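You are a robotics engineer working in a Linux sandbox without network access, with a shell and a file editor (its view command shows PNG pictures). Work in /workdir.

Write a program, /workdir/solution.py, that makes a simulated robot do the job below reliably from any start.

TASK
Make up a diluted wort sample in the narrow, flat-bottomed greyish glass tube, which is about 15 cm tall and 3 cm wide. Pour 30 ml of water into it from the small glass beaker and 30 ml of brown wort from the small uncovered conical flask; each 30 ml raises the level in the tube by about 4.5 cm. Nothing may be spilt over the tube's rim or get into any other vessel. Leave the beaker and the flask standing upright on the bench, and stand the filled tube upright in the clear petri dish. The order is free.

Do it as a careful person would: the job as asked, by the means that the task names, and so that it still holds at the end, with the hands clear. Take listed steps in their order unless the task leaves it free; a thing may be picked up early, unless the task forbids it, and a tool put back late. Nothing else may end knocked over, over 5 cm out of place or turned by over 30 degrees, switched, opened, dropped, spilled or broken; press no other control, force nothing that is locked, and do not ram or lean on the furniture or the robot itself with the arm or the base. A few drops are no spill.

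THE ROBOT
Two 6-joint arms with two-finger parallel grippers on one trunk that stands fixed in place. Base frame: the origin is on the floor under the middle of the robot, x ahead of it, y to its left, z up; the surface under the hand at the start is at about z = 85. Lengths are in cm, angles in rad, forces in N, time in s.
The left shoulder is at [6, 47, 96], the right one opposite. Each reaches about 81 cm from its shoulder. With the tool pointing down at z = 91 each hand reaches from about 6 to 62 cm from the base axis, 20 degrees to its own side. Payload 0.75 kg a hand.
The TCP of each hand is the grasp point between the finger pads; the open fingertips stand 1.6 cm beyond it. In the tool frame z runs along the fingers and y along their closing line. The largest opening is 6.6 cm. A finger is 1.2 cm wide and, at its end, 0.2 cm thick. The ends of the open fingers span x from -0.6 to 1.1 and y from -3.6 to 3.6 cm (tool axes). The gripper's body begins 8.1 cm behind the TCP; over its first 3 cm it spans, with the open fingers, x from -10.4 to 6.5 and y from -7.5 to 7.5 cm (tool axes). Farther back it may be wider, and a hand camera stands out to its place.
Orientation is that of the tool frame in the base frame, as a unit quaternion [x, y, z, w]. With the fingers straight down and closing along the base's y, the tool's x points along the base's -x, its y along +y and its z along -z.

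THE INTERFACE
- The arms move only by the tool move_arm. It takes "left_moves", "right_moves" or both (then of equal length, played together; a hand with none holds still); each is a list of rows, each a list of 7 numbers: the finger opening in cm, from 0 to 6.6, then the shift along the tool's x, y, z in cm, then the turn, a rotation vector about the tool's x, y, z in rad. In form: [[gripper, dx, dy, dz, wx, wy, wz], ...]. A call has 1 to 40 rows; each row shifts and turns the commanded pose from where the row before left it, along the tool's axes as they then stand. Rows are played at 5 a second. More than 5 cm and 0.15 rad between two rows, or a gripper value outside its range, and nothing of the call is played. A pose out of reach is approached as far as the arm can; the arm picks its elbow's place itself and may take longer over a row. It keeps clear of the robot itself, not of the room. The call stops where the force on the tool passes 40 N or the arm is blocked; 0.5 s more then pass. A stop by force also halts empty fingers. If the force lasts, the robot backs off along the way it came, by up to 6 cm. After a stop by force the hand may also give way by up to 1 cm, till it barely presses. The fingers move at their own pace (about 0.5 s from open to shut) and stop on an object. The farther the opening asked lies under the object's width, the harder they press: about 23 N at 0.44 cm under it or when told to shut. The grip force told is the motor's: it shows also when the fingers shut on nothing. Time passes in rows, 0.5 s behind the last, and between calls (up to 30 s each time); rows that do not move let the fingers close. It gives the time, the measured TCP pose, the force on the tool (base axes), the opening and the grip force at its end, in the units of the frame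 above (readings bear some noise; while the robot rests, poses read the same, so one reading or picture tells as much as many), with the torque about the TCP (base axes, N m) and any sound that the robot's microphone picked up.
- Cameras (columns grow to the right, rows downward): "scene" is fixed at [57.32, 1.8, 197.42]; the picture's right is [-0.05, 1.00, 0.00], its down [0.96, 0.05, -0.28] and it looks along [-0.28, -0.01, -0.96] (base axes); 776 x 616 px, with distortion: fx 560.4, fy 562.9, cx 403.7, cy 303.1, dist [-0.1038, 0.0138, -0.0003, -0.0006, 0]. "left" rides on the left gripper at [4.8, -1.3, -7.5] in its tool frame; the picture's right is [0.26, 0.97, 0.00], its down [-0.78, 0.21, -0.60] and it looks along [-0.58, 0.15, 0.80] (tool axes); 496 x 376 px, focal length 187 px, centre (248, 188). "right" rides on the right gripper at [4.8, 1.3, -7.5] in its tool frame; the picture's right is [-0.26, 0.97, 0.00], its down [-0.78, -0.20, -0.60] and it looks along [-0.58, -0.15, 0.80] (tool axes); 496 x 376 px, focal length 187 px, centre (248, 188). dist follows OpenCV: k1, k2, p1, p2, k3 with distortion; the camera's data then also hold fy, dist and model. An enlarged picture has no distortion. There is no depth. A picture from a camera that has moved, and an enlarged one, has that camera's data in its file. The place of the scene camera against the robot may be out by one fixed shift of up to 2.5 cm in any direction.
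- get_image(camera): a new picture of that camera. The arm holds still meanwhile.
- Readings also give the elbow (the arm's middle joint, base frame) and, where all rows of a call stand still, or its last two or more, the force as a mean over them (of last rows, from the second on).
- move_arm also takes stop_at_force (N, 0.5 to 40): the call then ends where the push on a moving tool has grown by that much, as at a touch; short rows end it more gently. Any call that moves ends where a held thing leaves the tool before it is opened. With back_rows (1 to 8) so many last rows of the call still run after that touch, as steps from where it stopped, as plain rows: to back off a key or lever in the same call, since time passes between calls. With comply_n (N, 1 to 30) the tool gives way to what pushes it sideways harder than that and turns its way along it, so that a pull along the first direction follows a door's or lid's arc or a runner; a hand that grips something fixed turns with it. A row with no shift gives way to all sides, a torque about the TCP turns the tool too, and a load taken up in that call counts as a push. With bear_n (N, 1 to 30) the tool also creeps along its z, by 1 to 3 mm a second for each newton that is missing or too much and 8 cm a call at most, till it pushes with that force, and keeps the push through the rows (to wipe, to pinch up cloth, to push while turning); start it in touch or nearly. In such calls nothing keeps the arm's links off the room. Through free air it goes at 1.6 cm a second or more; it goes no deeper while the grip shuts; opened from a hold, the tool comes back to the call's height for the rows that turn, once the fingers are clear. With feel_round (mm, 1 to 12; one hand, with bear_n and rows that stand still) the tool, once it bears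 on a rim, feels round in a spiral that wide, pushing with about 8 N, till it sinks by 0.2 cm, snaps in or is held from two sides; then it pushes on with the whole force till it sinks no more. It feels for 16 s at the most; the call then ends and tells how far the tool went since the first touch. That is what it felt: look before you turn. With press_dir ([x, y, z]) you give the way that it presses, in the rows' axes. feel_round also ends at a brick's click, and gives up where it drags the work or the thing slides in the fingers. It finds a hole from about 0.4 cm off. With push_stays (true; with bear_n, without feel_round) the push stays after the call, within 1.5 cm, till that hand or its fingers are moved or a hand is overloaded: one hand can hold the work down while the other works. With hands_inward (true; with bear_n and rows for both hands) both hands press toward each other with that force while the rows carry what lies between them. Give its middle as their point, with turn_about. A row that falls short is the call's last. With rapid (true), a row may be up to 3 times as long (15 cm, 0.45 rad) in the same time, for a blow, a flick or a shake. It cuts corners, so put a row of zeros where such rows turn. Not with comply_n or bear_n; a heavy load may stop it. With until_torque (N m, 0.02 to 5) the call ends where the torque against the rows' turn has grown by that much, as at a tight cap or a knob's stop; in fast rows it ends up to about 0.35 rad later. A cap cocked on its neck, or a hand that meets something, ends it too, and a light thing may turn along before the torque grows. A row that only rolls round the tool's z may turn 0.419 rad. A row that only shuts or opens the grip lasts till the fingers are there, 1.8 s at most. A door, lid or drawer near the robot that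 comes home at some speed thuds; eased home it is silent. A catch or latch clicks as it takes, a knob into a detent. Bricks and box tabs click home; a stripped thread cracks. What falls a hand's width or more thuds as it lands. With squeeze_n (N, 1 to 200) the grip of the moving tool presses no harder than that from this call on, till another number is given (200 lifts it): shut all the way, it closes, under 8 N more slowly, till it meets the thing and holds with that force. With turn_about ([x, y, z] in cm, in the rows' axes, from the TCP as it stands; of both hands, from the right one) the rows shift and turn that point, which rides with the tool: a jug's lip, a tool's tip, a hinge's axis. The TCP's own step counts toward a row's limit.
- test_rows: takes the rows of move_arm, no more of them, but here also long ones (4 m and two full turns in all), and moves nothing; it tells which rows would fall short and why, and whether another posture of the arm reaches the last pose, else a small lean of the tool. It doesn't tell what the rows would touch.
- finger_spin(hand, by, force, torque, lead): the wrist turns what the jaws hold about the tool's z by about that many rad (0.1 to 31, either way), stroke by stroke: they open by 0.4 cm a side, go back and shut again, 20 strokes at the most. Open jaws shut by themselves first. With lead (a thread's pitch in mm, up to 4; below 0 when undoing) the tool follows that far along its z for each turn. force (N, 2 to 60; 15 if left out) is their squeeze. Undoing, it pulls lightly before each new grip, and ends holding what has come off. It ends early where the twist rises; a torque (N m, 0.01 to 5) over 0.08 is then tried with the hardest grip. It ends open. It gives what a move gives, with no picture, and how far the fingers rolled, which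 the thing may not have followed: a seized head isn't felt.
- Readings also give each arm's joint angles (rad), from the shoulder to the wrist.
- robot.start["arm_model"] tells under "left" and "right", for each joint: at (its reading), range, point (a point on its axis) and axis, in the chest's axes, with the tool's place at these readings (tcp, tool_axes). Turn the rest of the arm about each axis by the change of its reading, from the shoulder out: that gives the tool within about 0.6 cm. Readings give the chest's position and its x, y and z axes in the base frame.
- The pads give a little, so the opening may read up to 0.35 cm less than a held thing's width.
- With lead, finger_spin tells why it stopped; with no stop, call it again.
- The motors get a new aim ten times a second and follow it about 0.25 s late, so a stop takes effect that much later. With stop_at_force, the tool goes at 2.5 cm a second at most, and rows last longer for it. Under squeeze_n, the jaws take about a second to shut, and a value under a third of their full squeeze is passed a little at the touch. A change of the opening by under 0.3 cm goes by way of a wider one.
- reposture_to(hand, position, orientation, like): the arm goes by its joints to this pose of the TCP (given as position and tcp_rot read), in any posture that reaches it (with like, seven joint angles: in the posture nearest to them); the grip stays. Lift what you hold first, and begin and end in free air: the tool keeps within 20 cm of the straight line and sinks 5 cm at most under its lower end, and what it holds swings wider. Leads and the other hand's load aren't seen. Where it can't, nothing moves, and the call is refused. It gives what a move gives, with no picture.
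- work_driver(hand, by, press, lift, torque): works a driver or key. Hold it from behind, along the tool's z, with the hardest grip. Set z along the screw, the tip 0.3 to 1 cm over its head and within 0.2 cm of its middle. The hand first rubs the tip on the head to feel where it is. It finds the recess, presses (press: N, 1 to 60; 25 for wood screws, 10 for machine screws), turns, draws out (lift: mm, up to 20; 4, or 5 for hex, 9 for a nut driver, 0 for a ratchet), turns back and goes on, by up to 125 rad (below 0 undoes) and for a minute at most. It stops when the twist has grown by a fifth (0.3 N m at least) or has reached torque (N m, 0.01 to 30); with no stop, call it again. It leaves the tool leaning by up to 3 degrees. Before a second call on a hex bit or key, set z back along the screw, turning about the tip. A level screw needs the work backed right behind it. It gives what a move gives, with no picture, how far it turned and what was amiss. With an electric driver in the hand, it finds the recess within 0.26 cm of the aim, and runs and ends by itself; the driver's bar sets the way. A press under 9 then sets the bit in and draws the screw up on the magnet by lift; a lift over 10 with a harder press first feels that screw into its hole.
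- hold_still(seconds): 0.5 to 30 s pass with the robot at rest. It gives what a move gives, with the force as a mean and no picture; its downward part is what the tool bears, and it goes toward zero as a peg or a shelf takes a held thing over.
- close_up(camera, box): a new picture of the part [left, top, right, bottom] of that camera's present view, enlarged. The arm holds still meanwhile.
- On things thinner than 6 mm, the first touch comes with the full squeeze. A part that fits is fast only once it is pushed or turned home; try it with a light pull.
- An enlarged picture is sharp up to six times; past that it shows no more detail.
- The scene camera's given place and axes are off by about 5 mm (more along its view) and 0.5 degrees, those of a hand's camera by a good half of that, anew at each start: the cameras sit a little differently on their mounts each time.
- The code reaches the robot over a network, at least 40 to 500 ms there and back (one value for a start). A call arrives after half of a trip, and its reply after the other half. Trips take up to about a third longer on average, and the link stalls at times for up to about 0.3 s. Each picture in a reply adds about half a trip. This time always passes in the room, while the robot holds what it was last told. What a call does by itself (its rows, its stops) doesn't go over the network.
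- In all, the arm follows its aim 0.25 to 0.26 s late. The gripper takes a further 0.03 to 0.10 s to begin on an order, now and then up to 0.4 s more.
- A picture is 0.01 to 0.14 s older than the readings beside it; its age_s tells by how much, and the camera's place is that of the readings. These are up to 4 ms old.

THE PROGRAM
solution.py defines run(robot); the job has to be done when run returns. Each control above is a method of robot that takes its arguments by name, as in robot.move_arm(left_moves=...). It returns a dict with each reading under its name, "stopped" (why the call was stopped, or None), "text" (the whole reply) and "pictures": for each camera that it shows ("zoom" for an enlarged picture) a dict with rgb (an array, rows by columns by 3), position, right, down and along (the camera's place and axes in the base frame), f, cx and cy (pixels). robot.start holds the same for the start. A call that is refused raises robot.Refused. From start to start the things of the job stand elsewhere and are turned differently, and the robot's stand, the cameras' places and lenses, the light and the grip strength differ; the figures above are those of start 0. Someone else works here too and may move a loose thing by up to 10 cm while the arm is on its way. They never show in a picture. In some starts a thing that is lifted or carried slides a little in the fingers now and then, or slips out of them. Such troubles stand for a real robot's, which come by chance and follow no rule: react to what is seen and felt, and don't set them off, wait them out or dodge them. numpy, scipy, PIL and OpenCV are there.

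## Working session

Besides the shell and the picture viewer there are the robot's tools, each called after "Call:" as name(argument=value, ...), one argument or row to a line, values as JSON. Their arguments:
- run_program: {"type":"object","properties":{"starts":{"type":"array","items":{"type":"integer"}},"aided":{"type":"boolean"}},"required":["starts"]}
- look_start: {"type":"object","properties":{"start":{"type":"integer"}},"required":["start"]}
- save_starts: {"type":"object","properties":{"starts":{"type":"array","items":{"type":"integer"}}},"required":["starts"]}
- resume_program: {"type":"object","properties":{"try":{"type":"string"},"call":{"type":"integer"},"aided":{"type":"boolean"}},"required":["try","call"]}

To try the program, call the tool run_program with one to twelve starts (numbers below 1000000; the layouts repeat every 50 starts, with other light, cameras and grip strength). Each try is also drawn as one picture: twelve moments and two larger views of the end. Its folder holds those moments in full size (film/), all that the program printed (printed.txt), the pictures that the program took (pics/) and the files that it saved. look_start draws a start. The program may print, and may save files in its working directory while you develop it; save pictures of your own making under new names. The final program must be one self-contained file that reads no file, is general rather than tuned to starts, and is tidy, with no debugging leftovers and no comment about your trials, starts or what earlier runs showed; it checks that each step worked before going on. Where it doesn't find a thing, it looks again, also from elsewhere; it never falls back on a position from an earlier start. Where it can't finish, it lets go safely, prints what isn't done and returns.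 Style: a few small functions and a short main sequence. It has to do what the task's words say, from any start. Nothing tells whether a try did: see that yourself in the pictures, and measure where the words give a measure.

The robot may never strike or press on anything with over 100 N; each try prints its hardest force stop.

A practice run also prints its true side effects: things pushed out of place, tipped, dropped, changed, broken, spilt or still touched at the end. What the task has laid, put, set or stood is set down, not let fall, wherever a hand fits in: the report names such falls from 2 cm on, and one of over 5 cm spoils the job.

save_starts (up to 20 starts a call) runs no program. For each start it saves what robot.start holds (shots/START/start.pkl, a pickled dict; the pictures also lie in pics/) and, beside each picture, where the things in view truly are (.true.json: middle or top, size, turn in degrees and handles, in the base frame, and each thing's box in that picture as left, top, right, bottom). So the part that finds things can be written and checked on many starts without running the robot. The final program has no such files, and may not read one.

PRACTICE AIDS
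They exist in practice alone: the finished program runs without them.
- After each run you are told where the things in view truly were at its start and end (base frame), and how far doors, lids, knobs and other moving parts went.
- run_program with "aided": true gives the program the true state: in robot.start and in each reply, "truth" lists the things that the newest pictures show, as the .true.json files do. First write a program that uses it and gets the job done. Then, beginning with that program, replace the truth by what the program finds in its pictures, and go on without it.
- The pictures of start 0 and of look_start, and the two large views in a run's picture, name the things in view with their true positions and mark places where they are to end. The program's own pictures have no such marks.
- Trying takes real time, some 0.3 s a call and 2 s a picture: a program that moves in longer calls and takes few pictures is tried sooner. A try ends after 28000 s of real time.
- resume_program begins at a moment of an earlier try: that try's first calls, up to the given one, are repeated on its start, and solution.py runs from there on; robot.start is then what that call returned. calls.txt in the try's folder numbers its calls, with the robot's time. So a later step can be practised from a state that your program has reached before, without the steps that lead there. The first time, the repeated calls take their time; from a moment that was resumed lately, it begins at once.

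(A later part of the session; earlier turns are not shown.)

```bash
cd /workdir && sed -n 305,575p main.py
```

```text
    log("fit", glass.name, foot, round(score, 2))
    return foot, score


def fit_held(pictures, glass, body):
    """The true pose of a vessel that is held at about the pose body."""
    pivot = vec(-glass.grip_at[0], 0, glass.grip_at[1])
    reach = np.array([0.8, 1.5, 1.5, 0.3, 0.1, 0])

    def match(x, blur):
        T = body @ nudge(x, pivot)
        views = [agreement(picture, contours((glass.profile[0], glass.rings[-1]), glass.profile, T[:, :3, 3],
                                             T[:, :3, 2], picture.eye, 48), blur) for picture in pictures]
        return np.mean(views, 0) * (1 - 0.1 * ((x[:, :5] / reach[:5]) ** 2).sum(1))

    rough, _ = maximise(lambda x: match(x, 5.0), -reach, reach, 4000)
    near, far = (maximise(lambda x: match(x, 2.0), x0 - reach / 3, x0 + reach / 3) for x0 in (0 * rough, rough))
    x, score = far if far[1] > 1.25 * near[1] else near
    log("heldfit", x[:3], np.degrees(x[3:5]), round(float(near[1]), 2), round(float(far[1]), 2))
    return body @ nudge(x, pivot) if score > 0.22 else body


def beaker_rim(spout, angles):
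    """Points of the beaker's rim, at angles from its spout."""
    return polar(3.8 + 0.48 * np.exp(-(angles / 0.21) ** 2), spout + angles, 9.5)


def find_spout(picture, foot):
    headings = radians(np.arange(360.0))[:, None]
    rims = foot + beaker_rim(headings, np.linspace(-0.25, 0.25, 21))
    return headings[agreement(picture, [rims], 2.0).argmax(), 0]


def find_fingertips(picture, tool, tips):
    """Pixels of two points inside the open fingers, by matching their outlines; None if unclear."""
    scale, pixels, costs = picture.scale(tool[:3, 3]), picture.pixels(placed(tool, tips)), []
    half, reach = int(1.4 * scale), np.arange(-int(5.5 * scale), int(5.5 * scale))
    shifts = reach + 1j * reach[:, None]
    for side, pixel in zip((1, -1), pixels):
        corner = pixel - half * (1 + 1j)
        shape = fill_hull(np.zeros((2 * half, 2 * half), np.float32),
                          picture.pixels(placed(tool, FINGER * (1, side, 1))) - corner)
        cost = cv2.matchTemplate(picture.black, shape, cv2.TM_SQDIFF) / shape.sum()
        costs.append(lookup(np.pad(cost, 1, constant_values=9), corner + shifts))
    slack = np.ones((int(scale), int(scale)))
    best = [(cost + cv2.erode(other, slack)).argmin() for cost, other in zip(costs, costs[::-1])]
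    log("tips", [round(float(cost.flat[i]), 2) for cost, i in zip(costs, best)])
    if max(cost.flat[i] for cost, i in zip(costs, best)) < 0.2:
        return pixels + shifts.flat[best]


# ---------------------------------------------------------------- arms

class Arm:
    """One arm, moved by its true joint angles: the readings plus the calibrated offsets."""

    def __init__(self, lab, name, side):
        self.lab, self.name, self.side = lab, name, side
        self.shoulder = np.array([6.0, 47.0 * side, 96.0])
        self.offsets = np.zeros(6)
        self.lead = -SAG                # how far the command is set off to make up for load
        self.sense = np.zeros(6)        # which way each joint last moved
        self.opening = 6.6
        self.command = self.reading
        self.goal = self.aim = self.joints(self.reading)
        self.lens = (inv(self.reading) @ np.r_[lab.robot.start["pictures"][name]["position"], 1])[:3]

    def forward(self, q):
        q = np.moveaxis(q, -1, 0)
        return (pose(self.shoulder, q[0], q[1]) @ pose(UPPER_ARM * UP, 0, q[2])
                @ pose(FOREARM * UP, *q[3:]) @ pose(WRIST * UP))

    def joints(self, tool):
        wrist = tool[..., :3, 3] - WRIST * tool[..., :3, 2] - self.shoulder
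        span = norm(wrist, axis=-1)
        elbow = np.arccos(np.clip((span ** 2 - UPPER_ARM ** 2 - FOREARM ** 2) / (2 * UPPER_ARM * FOREARM), -1, 1))
        turn = np.arctan2(wrist[..., 1], wrist[..., 0])
        lean = np.arccos(wrist[..., 2] / span) - np.arcsin(FOREARM * np.sin(elbow) / span)
        rest = np.swapaxes(pose(a=turn, b=lean + elbow)[..., :3, :3], -1, -2) @ tool[..., :3, :3]
        return vec(turn, lean, elbow, np.arctan2(rest[..., 1, 2], rest[..., 0, 2]),
                   np.arccos(np.clip(rest[..., 2, 2], -1, 1)), np.arctan2(rest[..., 2, 1], -rest[..., 2, 0]))

    def ease(self, tool):
        """1 or more for a pose well within reach, below 0 for one out of reach."""
        q = self.joints(tool)
        span = norm(tool[..., :3, 3] - WRIST * tool[..., :3, 2] - self.shoulder, axis=-1)
        room = np.minimum(q - JOINT_RANGE[0], JOINT_RANGE[1] - q).min(-1)
        return np.minimum(room / 0.25, (UPPER_ARM + FOREARM - 0.5 - span) / 2)

    def bearing(self, point):
        return np.arctan2(point[1] - self.shoulder[1], point[0] - self.shoulder[0])

    def distance(self, points):
        return norm((points - self.shoulder)[..., :2], axis=-1)

    @property
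    def reading(self):
        T = pose(self.lab.state[self.name + "_position"])
        T[:3, :3] = Rotation.from_quat(self.lab.state[self.name + "_tcp_rot"]).as_matrix()
        return T

    @property
    def tool(self):
        return self.forward(self.joints(self.reading) + self.offsets)

    @property
    def width(self):
        return self.lab.state[self.name + "_grip_width"]

    def motor_angles(self, q):
        """What to command for the joints to reach q."""
        self.sense = np.clip(self.sense + (q + self.lead - self.aim) / 0.004, -1, 1)
        self.aim = q + self.lead
        return self.aim - self.offsets + FRICTION * self.sense

    def play(self, path, **options):
        """Go through a list of joint angles, one a row."""
        for first in range(0, len(path), 40):
            part = np.array(path[first:first + 40])
            poses = self.forward(np.array([self.motor_angles(q) for q in part]))
            steps = inv(np.r_[[self.command], poses[:-1]]) @ poses
            rows = np.c_[np.full(len(part), self.opening), steps[:, :3, 3],
                         Rotation.from_matrix(steps[:, :3, :3]).as_rotvec()]
            reply = self.lab.state = self.lab.robot.move_arm(**{self.name + "_moves": rows.tolist()}, **options)
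            self.command, self.goal = poses[-1], part[-1]
            if reply["stopped"] or "out of reach" in reply["text"]:
                self.command, self.goal, self.lead = self.reading, self.joints(self.tool), -SAG
                raise Mishap(reply["stopped"] or f"the {self.name} hand fell short")

    def safest_way(self, end):
        """Joint angles from here to the end, arched as much as it takes to pass over the bench."""
        t = np.linspace(0, 1, 21)[:, None]
        arches = np.arange(0, 1, 0.1)[:, None, None]
        ways = self.goal + t * (end - self.goal) - arches * np.sin(pi * t) * (0, 1, 0, 0, 0, 0)
        ahead = UPPER_ARM * np.sin(ways[..., 1]) + FOREARM * np.sin(ways[..., 1] + ways[..., 2])
        usable = ahead.min(1) >= min(10, ahead[0].min())            # the wrist stays off the shoulder's axis
        hand, other = placed(self.forward(ways), HAND), placed(self.lab.other(self).tool, HAND)
        apart = (norm(hand[..., None, :] - other, axis=-1) - HAND[:, 3:] - HAND[:, 3]).min((-1, -2))
        margins = [((hand[..., 2] - HAND[:, 3]).min(-1) - CLUTTER_TOP) / 5, apart / 4,
                   (ways[..., 1] - JOINT_RANGE[0, 1]) / 0.1]
        return ways[np.where(usable, comfort(margins).sum(1) - 0.1 * arches.ravel(), -np.inf).argmax()]

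    def swing(self, tool):
        """Move the empty hand through free air."""
        self.goal, self.lead = self.goal + self.lead + SAG, -SAG
        way = self.safest_way(self.joints(tool))
        steps = inv(self.forward(way[:-1])) @ self.forward(way[1:])
        rows = np.maximum(norm(steps[:, :3, 3], axis=1) / 3, Rotation.from_matrix(steps[:, :3, :3]).magnitude() / 0.11)
        rows = np.r_[0, np.cumsum(rows + 1e-3)]
        self.play(interp1d(rows / rows[-1], way, axis=0)(blend(0, 1, int(1.5 * rows[-1]) + 2).ravel()))

    def rest(self):
        """Take the push against friction off the joints, so that they don't creep on."""
        self.sense, self.aim = np.zeros(6), self.goal + self.lead
        self.play([self.goal])

    def correct(self):
        """Take the present error into the lead; gives that error at the fingertips."""
        self.lead = np.clip(self.lead + 0.6 * (self.goal - self.joints(self.tool)), -0.04, 0.04)
        return norm((self.forward(self.goal) - self.tool)[:3, 3])

    def settle(self):
        for _ in range(5):
            if self.correct() < 0.2:
                break
            self.play([self.goal])

    def set_jaws(self, *openings, **options):
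        for self.opening in openings:
            self.play([self.goal] * 3, **options)

    def park(self):
        home = pose((14, 25 * self.side, 118), -1.2 * self.side, pi)
        if not np.allclose(self.goal, self.joints(home)):
            self.swing(home)


# ---------------------------------------------------------------- the bench

class Lab:
    """The robot and what it knows of the bench."""

    def __init__(self, robot):
        self.robot, self.state = robot, robot.start
        self.arms = [Arm(self, "left", 1), Arm(self, "right", -1)]
        self.scene_correction = np.eye(4)
        self.wide = {}                  # each camera's last whole picture
        self.clutter = self.room = None
        self.level = TUBE_FLOOR         # of the liquid in the tube
        self.targets = {}               # the level that each vessel is to fill it to
        self.flask = Glass("flask", ((4.2, 0), (4.2, 1.8), (1.7, 11.0), (1.7, 13.9), (1.9, 14.2)),
                           ((4.1, 1.2), (1.82, 14.1)), grip_at=(0, 12.1), grip_width=(2.9, 3.9), pitch=(0.17, 0.33),
                           yaw=1.0, reach=70, lip=1.85, onset=radians(84.5), gain=86)
        self.beaker = Glass("beaker", ((3.4, 0), (3.4, 8.8), (3.8, 9.5)),
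                            ((3.38, 8.8), (3.8, 9.5)), grip_at=(3.3, 8.0), grip_width=(0.13, 0.9), pitch=(1.0, pi - 1.0),
                            reach=54, lip=4.25, onset=radians(69), gain=30)
        self.dish = Glass("dish", ((4.4, 0), (4.4, 1.4)), ((4.33, 1.4),))
        self.tube = Glass("tube", ((1.56, 0), (1.56, 15)), ((1.56, 0), (1.56, 15)),
                          grip_at=(0, 12.5), grip_width=(2.5, 3.4), pitch=(0.17, 1.0))
        self.things = [self.flask, self.beaker, self.dish, self.tube]

    def other(self, arm):
        return self.arms[arm is self.arms[0]]

    def nearer_arm(self, glass):
        return min(self.arms, key=lambda arm: arm.distance(glass.foot))

    def correction(self, camera):
        return next((arm.tool @ inv(arm.reading) for arm in self.arms if arm.name == camera), self.scene_correction)

    def look(self, camera):
        data = self.robot.get_image(camera=camera)["pictures"][camera]
        self.wide[camera] = Picture(data, self.correction(camera))
        return self.wide[camera]

    def zoom(self, camera, point, radius):
        """A close-up of what lies within radius of a point; the camera stands as at its last look."""
        wide = self.wide[camera]
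        size = np.array(wide.rgb.shape[1::-1])
        half = size * np.clip(radius * wide.scale(point) / size[1], 1 / 12, 1 / 2)
        pixel = wide.pixels(point)
        middle = np.clip((pixel.real, pixel.imag), half, size - half)
        reply = self.robot.close_up(camera=camera, box=np.r_[middle - half, middle + half].tolist())
        return Picture(reply["pictures"]["zoom"], self.correction(camera))

    def confirm(self, glass, near, camera):
        """If the thing stands near that place, note exactly where and give the close-up that shows it."""
        picture = self.zoom(camera, near + UP * glass.height / 2, 10)
        foot, score = fit_standing(picture, glass, near)
        if score > 0.37:
            glass.foot = foot
            return picture

    def check_place(self, glass, arm):
        """With the arm's hand over it, make sure that a thing still stands where it was found."""
        if glass.doubted is not None and norm(glass.doubted - glass.foot) < 0.8:
            return
        for camera, depth, slack in (("scene", 0, 0.8), (arm.name, 0.7, 1.6)):
            self.look(camera)
            picture = self.zoom(camera, glass.foot + UP * glass.height / 2, 10)
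            foot, score = fit_standing(picture, glass, glass.foot, depth)
            if norm(foot - glass.foot) < slack * min((score - 0.2) / 0.12, 1):
                return
        glass.doubted = glass.foot
        raise Mishap(f"the {glass.name} is not seen where it was")

    def search(self, things, camera):
        """Look for the things all over one camera's view; gives those that were not found."""
        wide, missing = self.look(camera), []
        for glass in things:
            others = [other for other in self.things[:min(self.things.index(glass), 2)]
                      if other.foot is not None and other not in missing]
            pictures = (self.confirm(glass, foot, camera) for foot in likely_feet(wide, glass, others))
            picture = next(filter(None, pictures), None)
            if picture is None:
                missing.append(glass)
            elif glass is self.beaker:
                glass.spout = find_spout(picture, glass.foot)
        return missing

    def survey(self):
        """Find all four things, with the hands' cameras where the scene camera fails, and map the rest."""
        for arm in self.arms:
            arm.park()
        missing = self.search(self.things, "scene")
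        for arm, turn in [(arm, turn) for turn in (0.8, 0.3, -0.3) for arm in self.arms]:
            if missing:
                arm.swing(pose(arm.shoulder + polar(30, -turn * arm.side, 24), -turn * arm.side, pi - 0.15))
                missing = self.search(missing, arm.name)
                arm.park()
        if missing:
```

```bash
cd /workdir && sed -n 575,720p main.py
```

```text
        if missing:
            raise Mishap("not seen standing on the bench: " + ", ".join(glass.name for glass in missing))
        self.map_clutter(self.things)
        log("survey", [(g.name, g.foot[:2] - self.robot.truth[g.name]["centre"][:2] if g.name in self.robot.truth else g.foot[:2]) for g in self.things])

    def map_clutter(self, known):
        """Distances in the scene picture to unknown things (clutter), and to those or the bench's edge (room)."""
        wide = self.wide["scene"]
        grid = vec(*np.mgrid[15:100:0.5, -90:100:2], BENCH).reshape(-1, 3)
        front = np.percentile(grid[wide.read(framed(wide.bench), grid) > 0, 0], 1)
        top = fill_hull(np.zeros_like(wide.bench), wide.pixels(grid[grid[:, 0] > front + 1]))
        free = wide.bench.copy()
        for glass in known:
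            fill_hull(free, wide.pixels(glass.foot + np.concatenate([circle(r + 2, h) for r, h in glass.profile])))
        free = cv2.morphologyEx(free, cv2.MORPH_CLOSE, np.ones((11, 11)))
        taken = top & (1 - free)
        inside, outside, self.room = (cv2.distanceTransform(mask, cv2.DIST_L2, 5) / wide.scale(vec(45, 10, BENCH))
                                      for mask in (taken, 1 - taken, top & free))
        self.clutter = outside - inside + 1

    def clearance(self, centres, radii, ignore=()):
        """The least gap between a set of balls and what stands on the bench."""
        wide, z = self.wide["scene"], centres[..., 2]
        beside = np.maximum(wide.read(self.clutter, centres), wide.read(self.clutter, centres * (1, 1, 0) + BENCH * UP))
        gap = np.maximum(beside, z - CLUTTER_TOP)
        for glass in self.things:
            if glass not in (*ignore, self.dish) and glass.foot is not None:
                radius, height = np.transpose(glass.profile)
                beside = norm((centres - glass.foot)[..., :2], axis=-1) - np.interp(z - BENCH, height, radius)
                gap = np.minimum(gap, np.maximum(beside, z - BENCH - glass.height))
        return (gap - radii).min(-1)


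# ---------------------------------------------------------------- calibration

TIPS = np.array([[0.35, 3.5, 0.8], [0.35, -3.5, 0.8]])


def showing_poses(lab, arm):
    """Poses as unlike each other as can be that show the fingertips against the bare bench."""
    wide = lab.wide["scene"]
    x, y, z, yaw, pitch, roll = rng.uniform((30, -10, 112, -1, -0.3, -1), (50, 28, 135, 1, 0.8, 1), (6000, 6)).T
    y = y * arm.side
    tools = pose(vec(x, y, z), arm.bearing((x, y)) + yaw, pi / 2 + pitch, roll)
    hand, tips = placed(tools, HAND), placed(tools, TIPS)
    tools = tools[(arm.ease(tools) > 1) & ((hand[..., 2] - HAND[:, 3]).min(1) > CLUTTER_TOP + 4)
                  & (wide.read(lab.room, tips).min(1) > 3) & (sight_gap(wide.eye, tips, hand[:, 6:], HAND[6:, 3]) > 1.5)]
    postures = arm.joints(tools) * (2, 3, 2, 0.6, 1.5, 0.3)
    novelty = norm(postures - postures.mean(0), axis=1) + 9
    for _ in range(min(16, len(tools))):
        i = novelty.argmax()
        novelty = np.minimum(novelty, norm(postures - postures[i], axis=1))
        yield tools[i]


def calibrate(lab):
    """Fit the offsets of all joints and the scene camera's true place to pictures of the fingertips."""
    eye = lab.look("scene").eye
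    lab.map_clutter([])
    sightings = []
    for arm in lab.arms:
        found = []
        for tool in showing_poses(lab, arm):
            arm.swing(tool)
            picture = lab.zoom("scene", arm.tool[:3, 3], 9)
            pixels = find_fingertips(picture, arm.tool, TIPS)
            if pixels is not None:
                found.append((arm, arm.joints(arm.reading), picture, pixels))
            if len(found) == 8:
                break
        arm.park()
        if len(found) < 5:
            raise Mishap(f"the {arm.name} fingertips were not seen")
        sightings += found

    def misfit(x):
        errors = [x / np.r_[[1.3] * 3, [0.006] * 3, [0.02, 0.02, 0.02, 0.05, 0.05, 0.05] * 2]]
        for arm, q, picture, pixels in sightings:
            offsets = x[6:].reshape(2, 6)[lab.arms.index(arm)]
            tips = placed(inv(nudge(x[:6], eye)) @ arm.forward(q + offsets), TIPS)
            error = (picture.pixels(tips) - pixels) / picture.scale(tips[0]) / 0.07
            errors += [error.real, error.imag]
        return np.concatenate(errors)

    x = least_squares(misfit, np.zeros(18), loss="soft_l1", f_scale=2).x
    log("calib", x[:3], np.degrees(x[3:]), (0.07 * misfit(x)[18:]).std().round(3))
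    lab.scene_correction = nudge(x[:6], eye)
    lab.arms[0].offsets, lab.arms[1].offsets = x[6:].reshape(2, 6)


# ---------------------------------------------------------------- planning

def standing(glass, foot, heading, lift=0):
    """Stance of an upright vessel on or over the bench."""
    return vec(*np.moveaxis(foot + polar(glass.lip, heading, glass.height + lift), -1, 0), heading, 0)


def pouring(tube, glass, heading, lift):
    """Stances that bring a vessel from behind the tube to the end of a pour."""
    return [vec(*np.moveaxis(tube.foot + polar(-back, heading, tube.height + rise), -1, 0), heading, tilt)
            for back, rise, tilt in ((4, lift + 1, 0.63 * glass.onset), (THROW, FALL + 1.5, glass.onset - 0.23),
                                     (THROW, FALL, glass.onset + 0.21))]


def body_pose(glass):
    """Pose of a vessel's foot in the frame of its lip."""
    return pose((-glass.lip, 0, -glass.height))


def grasp_pose(glass, yaw, pitch):
    """Pose of the tool in the frame of the lip."""
    return body_pose(glass) @ pose((-glass.grip_at[0], 0, glass.grip_at[1]), yaw, pi / 2 + pitch)


def plan(lab, glass, place=None):
    """Choose arm, grasp and route to stand a vessel at a place or, with no place, to pour from it.
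    While pouring, neither the vessel nor the hand may hide the tube from the other arm."""
    radii, heights = np.transpose(glass.profile)
    h = np.linspace(radii[0] / 2, glass.height - radii[-1] / 2, 5)
    ball_radii = np.r_[HAND[:, 3], 1.1 * np.interp(h, heights, radii)]

    def build(yaw, x):
        pitch, start, turn, lift, end_lift = x.T
        route = [standing(glass, glass.foot, start, height) for height in (0, lift)]
        if place is None:
            route += pouring(lab.tube, glass, start + turn, end_lift)
        else:
            route += [standing(glass, place, start + turn, height) for height in (end_lift, 0)]
        return grasp_pose(glass, yaw, pitch), np.array(route)

    def margins(arm, yaw, x):
        grasp, route = build(yaw, x)
        found = []
        for leg, (a, b) in enumerate(zip(route, route[1:])):
            lips = lip_pose(np.linspace(a, b, 12 if leg == 1 else 3))
            tools = lips @ grasp
            balls = np.concatenate([placed(tools, HAND), placed(lips @ body_pose(glass), np.outer(h, UP))], -2)
            gap = lab.clearance(balls, ball_radii, [glass, lab.tube] if leg > 1 and place is None else [glass])
            jump = abs(np.diff(arm.joints(tools), axis=0)).max((0, 2))
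            found += [np.minimum(arm.ease(tools).min(0), 3 - 2 * jump), gap.min(0) / 4 + 0.4]
        return np.array(found)

    def merit(arm, yaw, x):
        pitch, start, turn, lift, end_lift = x.T
        away = start + turn - (lab.other(arm).bearing(lab.tube.foot) if place is None else arm.bearing(place))
        hiding = [np.cos(away) - 0.2, (place is None) * (-2 * np.cos(pitch) * np.sin(yaw) * np.sin(away) - 0.4)]
```

```bash
cd /workdir && cat harness.py; cat lv.sh lg.sh g4.py rec.py; ls runs | tail -20
```

```text
import sys; sys.path.insert(0,'/workdir')
import numpy as np, traceback, importlib, shutil, time, os, pickle, glob
import main, rec
importlib.reload(rec); importlib.reload(main)
def run(robot,job=None,cached=False):
    shutil.copy('/workdir/main.py','main_used.py')
    r=rec.Rec(robot); f=open('log.txt','w'); t0=time.process_time()
    def log(*a):
        print(f'#{r.n} t={r.last["clock"]:.0f}',*a,file=f,flush=True)
    r.log=log
    def mark(tag,c=None,**kw):
        s=''
        if c is not None:
            g=c.glass; body=c.arm.tool@np.linalg.inv(c.grasp)@main.body_pose(g)
            mid=main.placed(body,np.array([[0,0,g.height/2]]))[0]; tilt=np.degrees(np.arccos(np.clip(body[2,2],-1,1)))
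            t=r.truth.get(g.name)
            s=f'{g.name} w={c.arm.width:.2f} tilt {tilt:.1f}'
            if t: s+=f' true {t["tilt"]} true-believed {np.array(t["centre"])-mid}'
            s+=f' lag {c.arm.tool[:3,3]-c.arm.forward(c.arm.goal)[:3,3]}'
            kw.update(believed=body,tool=c.arm.tool,glass=g.name,tube=c.lab.tube.foot,arm=c.arm.name)
        log('MARK',tag,s); r.note('mark',mark=tag,**kw)
    main.log=log; main.mark=mark
    move=main.Carrier.move
    def cmove(self,*a,**k):
        move(self,*a,**k)
        if self.holding: mark('~',self)
    main.Carrier.move=cmove
    init=main.Picture.__init__
    def pinit(self,*a,**k):
        init(self,*a,**k); r.note('picture',eye=self.eye.copy(),axes=self.axes.copy())
    main.Picture.__init__=pinit
    cal=main.calibrate; cf=(['-']+sorted(glob.glob('/workdir/runs/*_start'+os.getcwd().split('start')[-1]+'/calib.pkl')))[-1]
    def calibrate(lab):
        if cached and os.path.exists(cf):
            lab.scene_correction,lab.arms[0].offsets,lab.arms[1].offsets=pickle.load(open(cf,'rb'))
        else:
            cal(lab); pickle.dump((lab.scene_correction,lab.arms[0].offsets,lab.arms[1].offsets),open('calib.pkl','wb'))
    main.calibrate=calibrate
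    try: (job or main.run)(r)
    except Exception as x: print('EXC',repr(x)); log(traceback.format_exc())
    log('END cpu',round(time.process_time()-t0),{k:(v['centre'],v['tilt']) for k,v in r.truth.items()})
#!/bin/bash
for d in runs/$1*; do echo "== $d"; grep -E "level|MOVED|MISHAP" $d/log.txt | awk '{ if ($4=="level") { if ($5!=p || on) {printf "%s@%s ", $5, $9; if (p!="" && $5!=p) on=1}; p=$5 } else if ($4=="final") {printf "FINAL %s\n", $6; on=0; p=""} else print substr($0,1,150) }' | head -8 | cut -c1-420; done
#!/bin/bash
grep -v -e tips -e ' fit ' -e 'MARK ~' runs/$1/log.txt | sed 's/MARK //; s/true-believed//; s/array//g; s/  */ /g' | cut -c1-170
"""raw rectified views of the tube during pours: g4.py glass run..."""
import sys,g1,rec,main as M,numpy as np,cv2
from main import *
def view(p,foot):
    h=np.arange(-1.5,15,.06); away=np.arctan2(*(foot-p.eye)[1::-1]); s=np.linspace(-1.7,1.7,70)
    P=foot+polar(1.45,away,h[:,None])+polar(s,away+pi/2)
    im=p.read(p.rgb,P)[::-1,:,::-1].astype(float); return np.clip(im*200/np.percentile(im,97),0,255).astype(np.uint8).copy()
rows=[]
for run in sys.argv[2:]:
    run,a=run.split(':')
    for S in g1.series(run):
        if S[0][3]['glass']!=sys.argv[1]: continue
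        row=[]
        for n,p,f,e in (S[:1]+S[int(a):])[:22]:
            im=view(p,f); L=float(e['mark'].split()[-1]); y=int((15-L)/.06); cv2.line(im,(0,y),(8,y),(0,0,255),2); cv2.putText(im,e['mark'][0]+str(n),(2,12),0,.4,(255,0,0),1); row.append(np.pad(im,((0,3),(0,3),(0,0))))
        row=np.hstack(row); rows.append(np.pad(row,((0,0),(0,22*73-row.shape[1]),(0,0))))
im=np.vstack(rows); cv2.imwrite('m.png',im[:,:np.nonzero(im.sum((0,2)))[0].max()])
"""Development only: records every call of a try, and loads the record again."""
import time, pickle, numpy as np, cv2, glob, os
np.set_printoptions(precision=2,suppress=True,linewidth=190)
NAMES={'tube':'comparison tube','beaker':'small beaker','flask':'small wort flask','dish':'petri dish'}
class Rec:
    def __init__(s,robot):
        s.r=robot; s.start=robot.start; s.Refused=robot.Refused; s.n=0; s.tag=''; s.log=print; s.truth={}; s.f=open('rec.pkl','wb'); s.see(robot.start); s.last=robot.start
    def see(s,r):
        for t in r.get('truth') or []:
            for k,v in NAMES.items():
                if t['name']==v:
                    o=s.truth.get(k)
                    if o and np.linalg.norm(np.subtract(o['centre'],t['centre']))>0.6 and min(x.get(a+'_grip_width',9) for x in (r,s.last) for a in('left','right'))>6: s.log('MOVED',k,o['centre'],t['centre'],t['tilt'],r.get('left_position'),r.get('right_position'))
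                    s.truth[k]=t
    def note(s,kind,**kw):
        pickle.dump(dict(n=s.n,call=kind,tag=s.tag,truth=dict(s.truth),**kw),s.f); s.f.flush()
    def __getattr__(s,name):
        def call(**kw):
            s.n+=1
            t0=time.time(); r=getattr(s.r,name)(**kw); wall=time.time()-t0; s.see(r)
            if 'left_position' in r: s.last=r
            for k,p in (r.get('pictures') or {}).items(): p['id']=f'{s.n:03d}_{k}'
            pics={k:{a:b for a,b in p.items() if a!='rgb'} for k,p in (r.get('pictures') or {}).items()}
            ex=[l for l in r['text'].split('\n') if not l.startswith(('left_','right_','chest','clock','stops so far')) and 'joints allow' not in l]
            if (ex or r['stopped']) and not pics: s.log(f'{name} TEXT',ex,r['stopped'])
            s.note(name,wall=wall,kw=kw,pics=pics,read={k:v for k,v in s.last.items() if k not in('pictures','truth','arm_model')})
            return r
        return call
def load(d):
    out=[]
    with open(d+'/rec.pkl','rb') as f:
        while True:
            try: out.append(pickle.load(f))
            except EOFError: break
    files=iter(sorted((f for f in glob.glob(d+'/pics/*.png') if '/000_' not in f),key=lambda f:int(os.path.basename(f).split('_')[0])))
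    for e in out:
        e['dir']=d
        if e.get('pics'): e['file']=next(files)
    return out
def pic(e):
    p=dict(list(e['pics'].values())[0]); p['rgb']=cv2.imread(e['file'])[...,::-1].copy(); return p
def sheet(ims,cols,w,out='m.png'):
    ims=[cv2.resize(i,(w,int(i.shape[0]*w/i.shape[1])),interpolation=cv2.INTER_AREA if w<i.shape[1] else cv2.INTER_CUBIC) for i in ims]
    h=max(i.shape[0] for i in ims); ims=[np.pad(i,((0,h-i.shape[0]),(0,0),(0,0))) for i in ims]
    while len(ims)%cols: ims.append(ims[0]*0)
    cv2.imwrite(out,np.vstack([np.hstack(ims[i:i+cols]) for i in range(0,len(ims),cols)]))
def pictures(E):
    """call number -> main.Picture as the program had it"""
    import main as M
    out={}
    for a,b in zip(E,E[1:]):
        if a.get('pics') and b['call']=='picture':
            def make(a=a,b=b):
                p=M.Picture(pic(a),np.eye(4)); p.eye=b['eye'].copy(); p.axes=b['axes']; p.camera=a['kw']['camera']; p.truth=a['truth']; p.read_=a['read']; return p
            out[a['n']]=make
    return out
def draw(p,sets,k=2):
    im=cv2.resize(p.rgb[...,::-1],None,fx=k,fy=k,interpolation=cv2.INTER_CUBIC)
    for curves,col in sets:
        for c in curves:
            for z in p.pixels(c).ravel():
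                if abs(z)<5000: cv2.circle(im,(int(z.real*k),int(z.imag*k)),1,col,-1)
    return im
017_start1
017_start10
017_start13
017_start14
017_start2
017_start30
017_start32
017_start5
018_start10
018_start13
018_start14
018_start17
018_start2
018_start28
019_start10
019_start17
019_start2
019_start28
019_start56
019_start59
```

```bash
cd /workdir && ./lv.sh 019; python3 g4.py beaker 019_start10:1 019_start28:1 019_start2:1 019_start17:1
```

```text
== runs/019_start10
0.30@70.6 1.20@83.5 1.80@84.0 2.40@84.6 2.95@84.7 3.50@85.3 3.95@85.3 4.05@85.3 4.35@85.8 4.95@71.5 FINAL 4.95
5.00@55.9 0.30@56.4 0.30@56.4 0.30@56.3 0.30@56.2 0.30@56.2 0.30@56.1 #178 t=343 MISHAP the level in the tube cannot be read
3.95@56.0 0.30@56.5 0.30@56.5 0.30@56.5 0.30@56.4 0.30@56.4 0.30@56.4 #239 t=483 MISHAP the level in the tube cannot be read
3.95@56.3 0.30@55.6 0.30@55.6 0.30@55.6 0.30@55.6 0.30@55.6 0.30@55.6 #299 t=624 MISHAP the level in the tube cannot be read
3.95@55.7 0.30@55.7 0.30@55.8 0.30@55.8 0.30@55.8 0.30@55.9 0.30@55.7 #356 t=762 MISHAP the level in the tube cannot be read
== runs/019_start17
0.35@71.3 0.30@79.0 0.30@79.1 0.30@79.8 0.30@80.4 0.30@80.6 0.30@81.0 0.30@81.2 0.30@82.0 0.30@82.3 0.30@82.4 0.30@82.8 0.35@83.2 0.30@83.7 0.30@84.1 0.30@84.4 0.35@84.6 0.35@84.9 0.35@85.7 0.65@85.9 0.60@86.3 0.30@86.5 0.30@86.9 0.55@87.6 3.30@88.1 3.85@70.9 FINAL 3.85
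3.90@88.2 3.85@89.6 3.90@90.3 3.90@90.3 3.90@90.3 3.90@90.4 3.90@90.5 3.90@91.3 3.65@91.3 3.90@91.3 4.00@91.4 4.15@91.6 4.05@92.2 4.40@92.2 5.10@71.3 FINAL 5.10
#184 t=278 MISHAP the beaker slipped from the fingers
5.45@55.7 5.50@56.2 FINAL 5.50
0.30@56.0 #277 t=483 MISHAP the level in the tube cannot be read
5.40@56.3 5.55@56.1 FINAL 5.55
7.05@56.0 FINAL 7.05
10.70@55.9 FINAL 10.70
== runs/019_start2
0.30@70.9 0.60@82.3 1.45@82.9 2.00@83.3 2.55@83.5 3.25@84.1 3.70@84.1 4.05@84.0 4.45@71.2 FINAL 4.45
4.60@55.5 0.30@56.0 0.30@56.0 0.30@56.0 0.30@56.0 0.30@56.0 0.30@56.0 #165 t=305 MISHAP the level in the tube cannot be read
3.45@55.8 0.30@55.9 0.30@55.9 0.30@55.9 0.30@55.9 0.30@55.9 0.30@55.9 #223 t=434 MISHAP the level in the tube cannot be read
3.45@55.8 0.30@55.6 0.30@55.6 0.30@55.8 0.30@55.6 0.30@55.6 0.30@55.6 #280 t=558 MISHAP the level in the tube cannot be read
3.45@55.5 0.30@55.6 0.30@55.6 0.30@55.7 0.30@55.6 0.30@55.6 0.30@55.5 #341 t=685 MISHAP the level in the tube cannot be read
== runs/019_start28
0.30@71.5 0.45@83.9 0.75@84.4 0.30@84.9 1.85@84.9 2.50@85.6 2.95@86.5 3.65@86.4 4.05@71.5 FINAL 4.05
3.75@86.4 4.00@86.4 4.10@86.7 4.00@87.3 4.50@87.3 5.25@71.4 FINAL 5.25
5.30@56.0 0.30@56.4 0.30@56.4 0.30@56.4 0.30@56.4 0.30@56.3 0.30@56.3 #197 t=314 MISHAP the level in the tube cannot be read
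4.25@56.1 0.30@56.0 0.30@56.0 0.30@56.0 0.30@56.0 0.30@55.9 0.30@56.0 #257 t=432 MISHAP the level in the tube cannot be read
4.25@56.0 0.30@56.0 0.30@56.0 0.30@56.0 0.30@55.9 0.30@55.9 0.30@55.9 #316 t=550 MISHAP the level in the tube cannot be read
4.25@56.4 0.30@56.4 0.30@56.2 0.30@56.2 0.30@56.2 0.30@56.1 0.30@56.1 #374 t=668 MISHAP the level in the tube cannot be read
== runs/019_start56
0.30@70.9 FINAL 0.30
0.30@96.5 FINAL 0.30
0.30@71.1 FINAL 0.30
0.30@96.1 FINAL 0.30
0.30@96.2 FINAL 0.30
0.30@71.7 FINAL 0.30
0.30@96.7 FINAL 0.30
0.30@96.7 FINAL 0.30
== runs/019_start59
#111 t=282 MISHAP stopped in row 4 (left hand): the force on the tool passed its limit at 40 N (the readings are from after the stop); the commanded p
#134 t=338 MISHAP the grip on the flask missed
#156 t=383 MISHAP the grip on the flask missed
#195 t=448 MISHAP the grip on the flask missed
```

View /workdir/m.png

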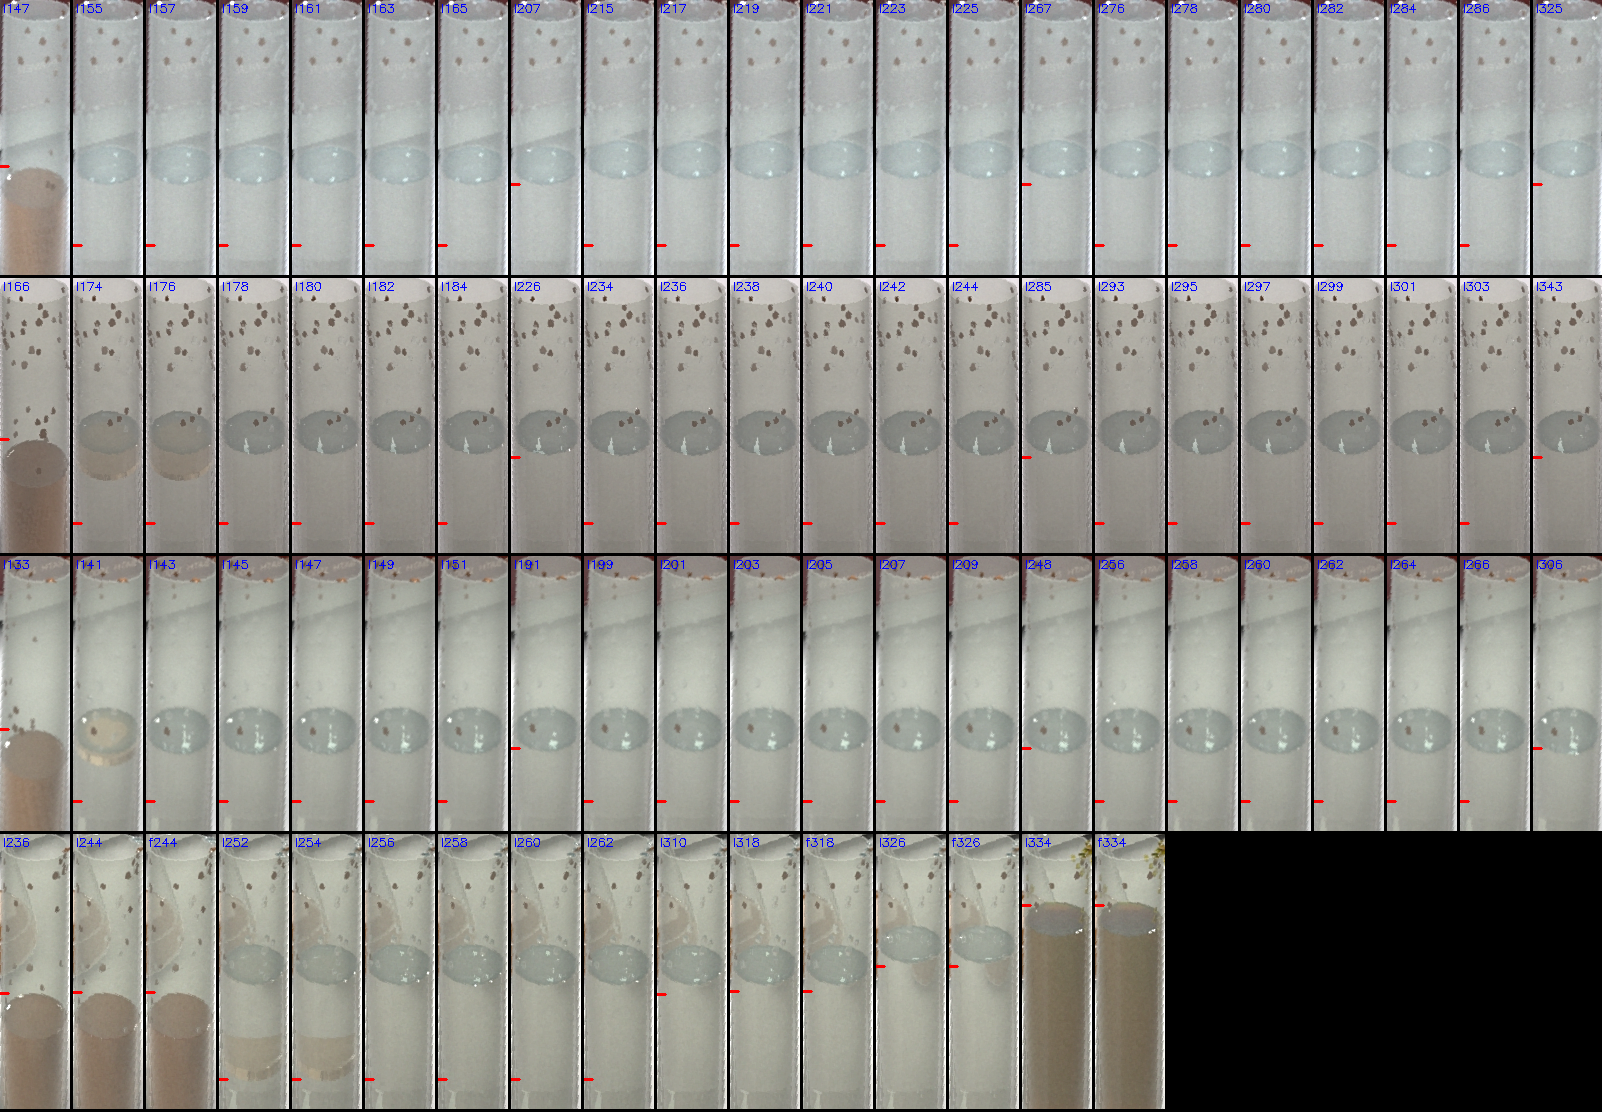

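```bash
cd /workdir && cat g12.py g14.py g5.py g1.py; grep -n "def water_level" -A14 main_v5.py
```

```text
import pickle,numpy as np,cv2,sys
D=pickle.load(open('walls2.pkl','rb'))
H=np.arange(-1,14,.05); A=np.linspace(-.9,.9,41); L=np.arange(.3,12.5,.05)
def read(wall,dry,last,eye):
    change=wall-dry; change-=np.median(change[H>min(last,11)+2],(0,1))
    light,warm=change.mean(2),change[...,0]-change[...,2]
    f=np.tanh(np.stack([abs(light)/.15,warm/.1,abs(warm)/.1],-1))
    k=np.repeat([1,-1],10)[:,None]/10
    step=cv2.filter2D(f,-1,k)
    t=2.9*np.cos(A)/(np.hypot(*eye[:2])+1.2)
    rows=((H[:,None]-t*eye[2])/(1-t)-H[0])/.05
    near=step[np.clip(rows,0,None).astype(int),np.arange(41)]*(rows>10)[...,None]
    far=np.median(step,1); near=np.median(near,1)
    s=np.maximum(far[:,0],0)+np.maximum(far[:,2],0)+.7*np.maximum(near[:,1],0)
    s*=(H>.3)*(H<12.5)
    return (H[s.argmax()] if s.max()>.25 else last),s.max()
if __name__=='__main__':
  for k,W in D.items():
    if k[-1]=='f': level=.3
    else: level=float(W[0]['mark'].split()[-1]) if k>'017' else level
    l0=level; o=[]; ref=W[0]['wall'].copy(); top=min(level,10)+1.3
    if k[-1]=='b': ref[H<top]=np.median(ref[abs(H-top-.5)<.5],0)
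    for w in W:
        level,s=read(w['wall'],ref,level,w['eye'])
        if o or abs(level-l0)>.2: o.append(f'{level:.1f}'+('F'+w['mark'].split()[-1][:3] if 'final' in w['mark'] else ''))
    if k.startswith(tuple(sys.argv[2:])) and k[-1] in sys.argv[1]: print(k.replace('start',''),'%.1f:'%l0,*o)
import numpy as np,main as M
from g12 import D,H,A
def near(a,eye):
    t=2.9*np.cos(A)/(np.hypot(*eye[:2])+1.2); rows=((H[:,None]-t*eye[2])/(1-t)-H[0])/.05
    return a[np.clip(rows,0,None).astype(int),np.arange(41)]
for k,W in D.items():
    if k<'017' or k[:11] in('017_start10','017_start14'): continue
    l0=.3 if k[-1]=='f' else float(W[0]['mark'].split()[-1]); far=W[0]['wall']; top=l0+1.3
    dry=np.where(H[:,None,None]>top,far,np.median(far[abs(H-top-.6)<.6],0)); f=M.wort_level if k[-1]=='f' else M.mixture_level
    o=['%.1f'%f(w['wall']-dry,near(w['wall'],w['eye']),l0)+'F'*('final' in w['mark']) for w in W]
    print(k.replace('start',''),l0,':',*[a for a,b in zip(o,['']+o) if a!=b])
"""cache the far-wall arrays of all pours"""
import sys,g1,glob,pickle,os,numpy as np,cv2
from main import *
D=pickle.load(open('walls2.pkl','rb')) if os.path.exists('walls2.pkl') else {}
for run in sorted(sum((glob.glob('runs/'+a) for a in sys.argv[1:]),[])):
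    for S in g1.series(run[5:]):
        W=[]
        for n,p,foot,e in S[:45]:
            if W and n>W[-1]['n']+25: break
            away=np.arctan2(*(foot-p.eye)[1::-1])+np.linspace(-.9,.9,41)
            W.append(dict(n=n,eye=p.eye-foot,wall=np.log(p.read(cv2.GaussianBlur(p.rgb.astype(np.float32),(0,0),1.5),foot+polar(1.45,away,np.arange(-1,14,.05)[:,None]))+10),mark=e['mark'],tilt=e['truth'][e['glass']]['tilt'] if e['truth'] else None))
        D[run[5:]+e['glass'][0]]=W
pickle.dump(D,open('walls2.pkl','wb')); print(len(D))
import sys,rec,main as M,numpy as np,cv2
from main import *
def series(run):
    E=rec.load('runs/'+run); P=rec.pictures(E); out=[]; last=None
    lab=None
    for e in E:
        if e['call']=='mark' and 'level' in e['mark']:
            p=P[max(n for n in P if n<=e['n'])]()
            if last!=e['glass']:
                out.append([]); last=e['glass']
                seen=e.get('seen')
                if seen is None:
                    import off,cam; tube=M.Lab(off.Fake(cam.load(0)[0])).tube
                    seen,_=maximise(lambda f:standing_match(p,tube,f,2.),e['tube']-1.5,e['tube']+1.5,4000)
            out[-1].append((e['n'],p,seen,e))
    return out
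def strip(p,foot):
    h=np.arange(0,14,.05); away=np.arctan2(*(foot-p.eye)[1::-1])+np.linspace(-.9,.9,21)
    return np.log(p.read(cv2.GaussianBlur(p.rgb.astype(np.float32),(0,0),1),foot+polar(1.45,away,h[:,None]))+10)
if __name__=='__main__':
    rows=[]
    for run in sys.argv[1:]:
        for S in series(run):
            R=strip(*S[0][1:3]); row=[]
            for n,p,f,e in S[-34:]:
                D=strip(p,f)-R; D-=np.median(D[-60:],(0,1))
                row.append(np.pad(cv2.resize(np.clip(128+D[::-1,:,::-1]*600,0,255).astype(np.uint8),(50,280)),((0,4),(0,4),(0,0))))
            row=np.hstack(row); rows.append(np.pad(row,((0,0),(0,34*54-row.shape[1]),(0,0))))
    cv2.imwrite('m.png',np.vstack(rows))
922:def water_level(light, warm, last):
923-    """The far edge of the surface, which is darker than the wall where it neither glints nor foams."""
924-    shiny = (cv2.dilate(light, np.ones((3, 3))) > 0.05) | (warm > 0.08)
925-    dark = np.percentile(np.where(shiny, np.maximum(-light, 0.12), -light), 30, axis=1)
926-    edge = np.convolve(dark, np.repeat([-1, 1], 16) / 16, "same") * (SCALE > last - 1) * (SCALE < 12)
927-    best = (edge / (1 + ((SCALE - last) / 2) ** 4)).argmax()
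928-    return SCALE[best] + 0.05 if edge[best] > 0.03 else last
929-
930-
931-# ---------------------------------------------------------------- the job
932-
933-def stand(lab, glass, place, base=None):
934-    """Stand a vessel at a place, on the bench or on a base."""
935-    if norm(place - glass.foot) > 2.5:
936-        with plan(lab, glass, place) as hand:
```

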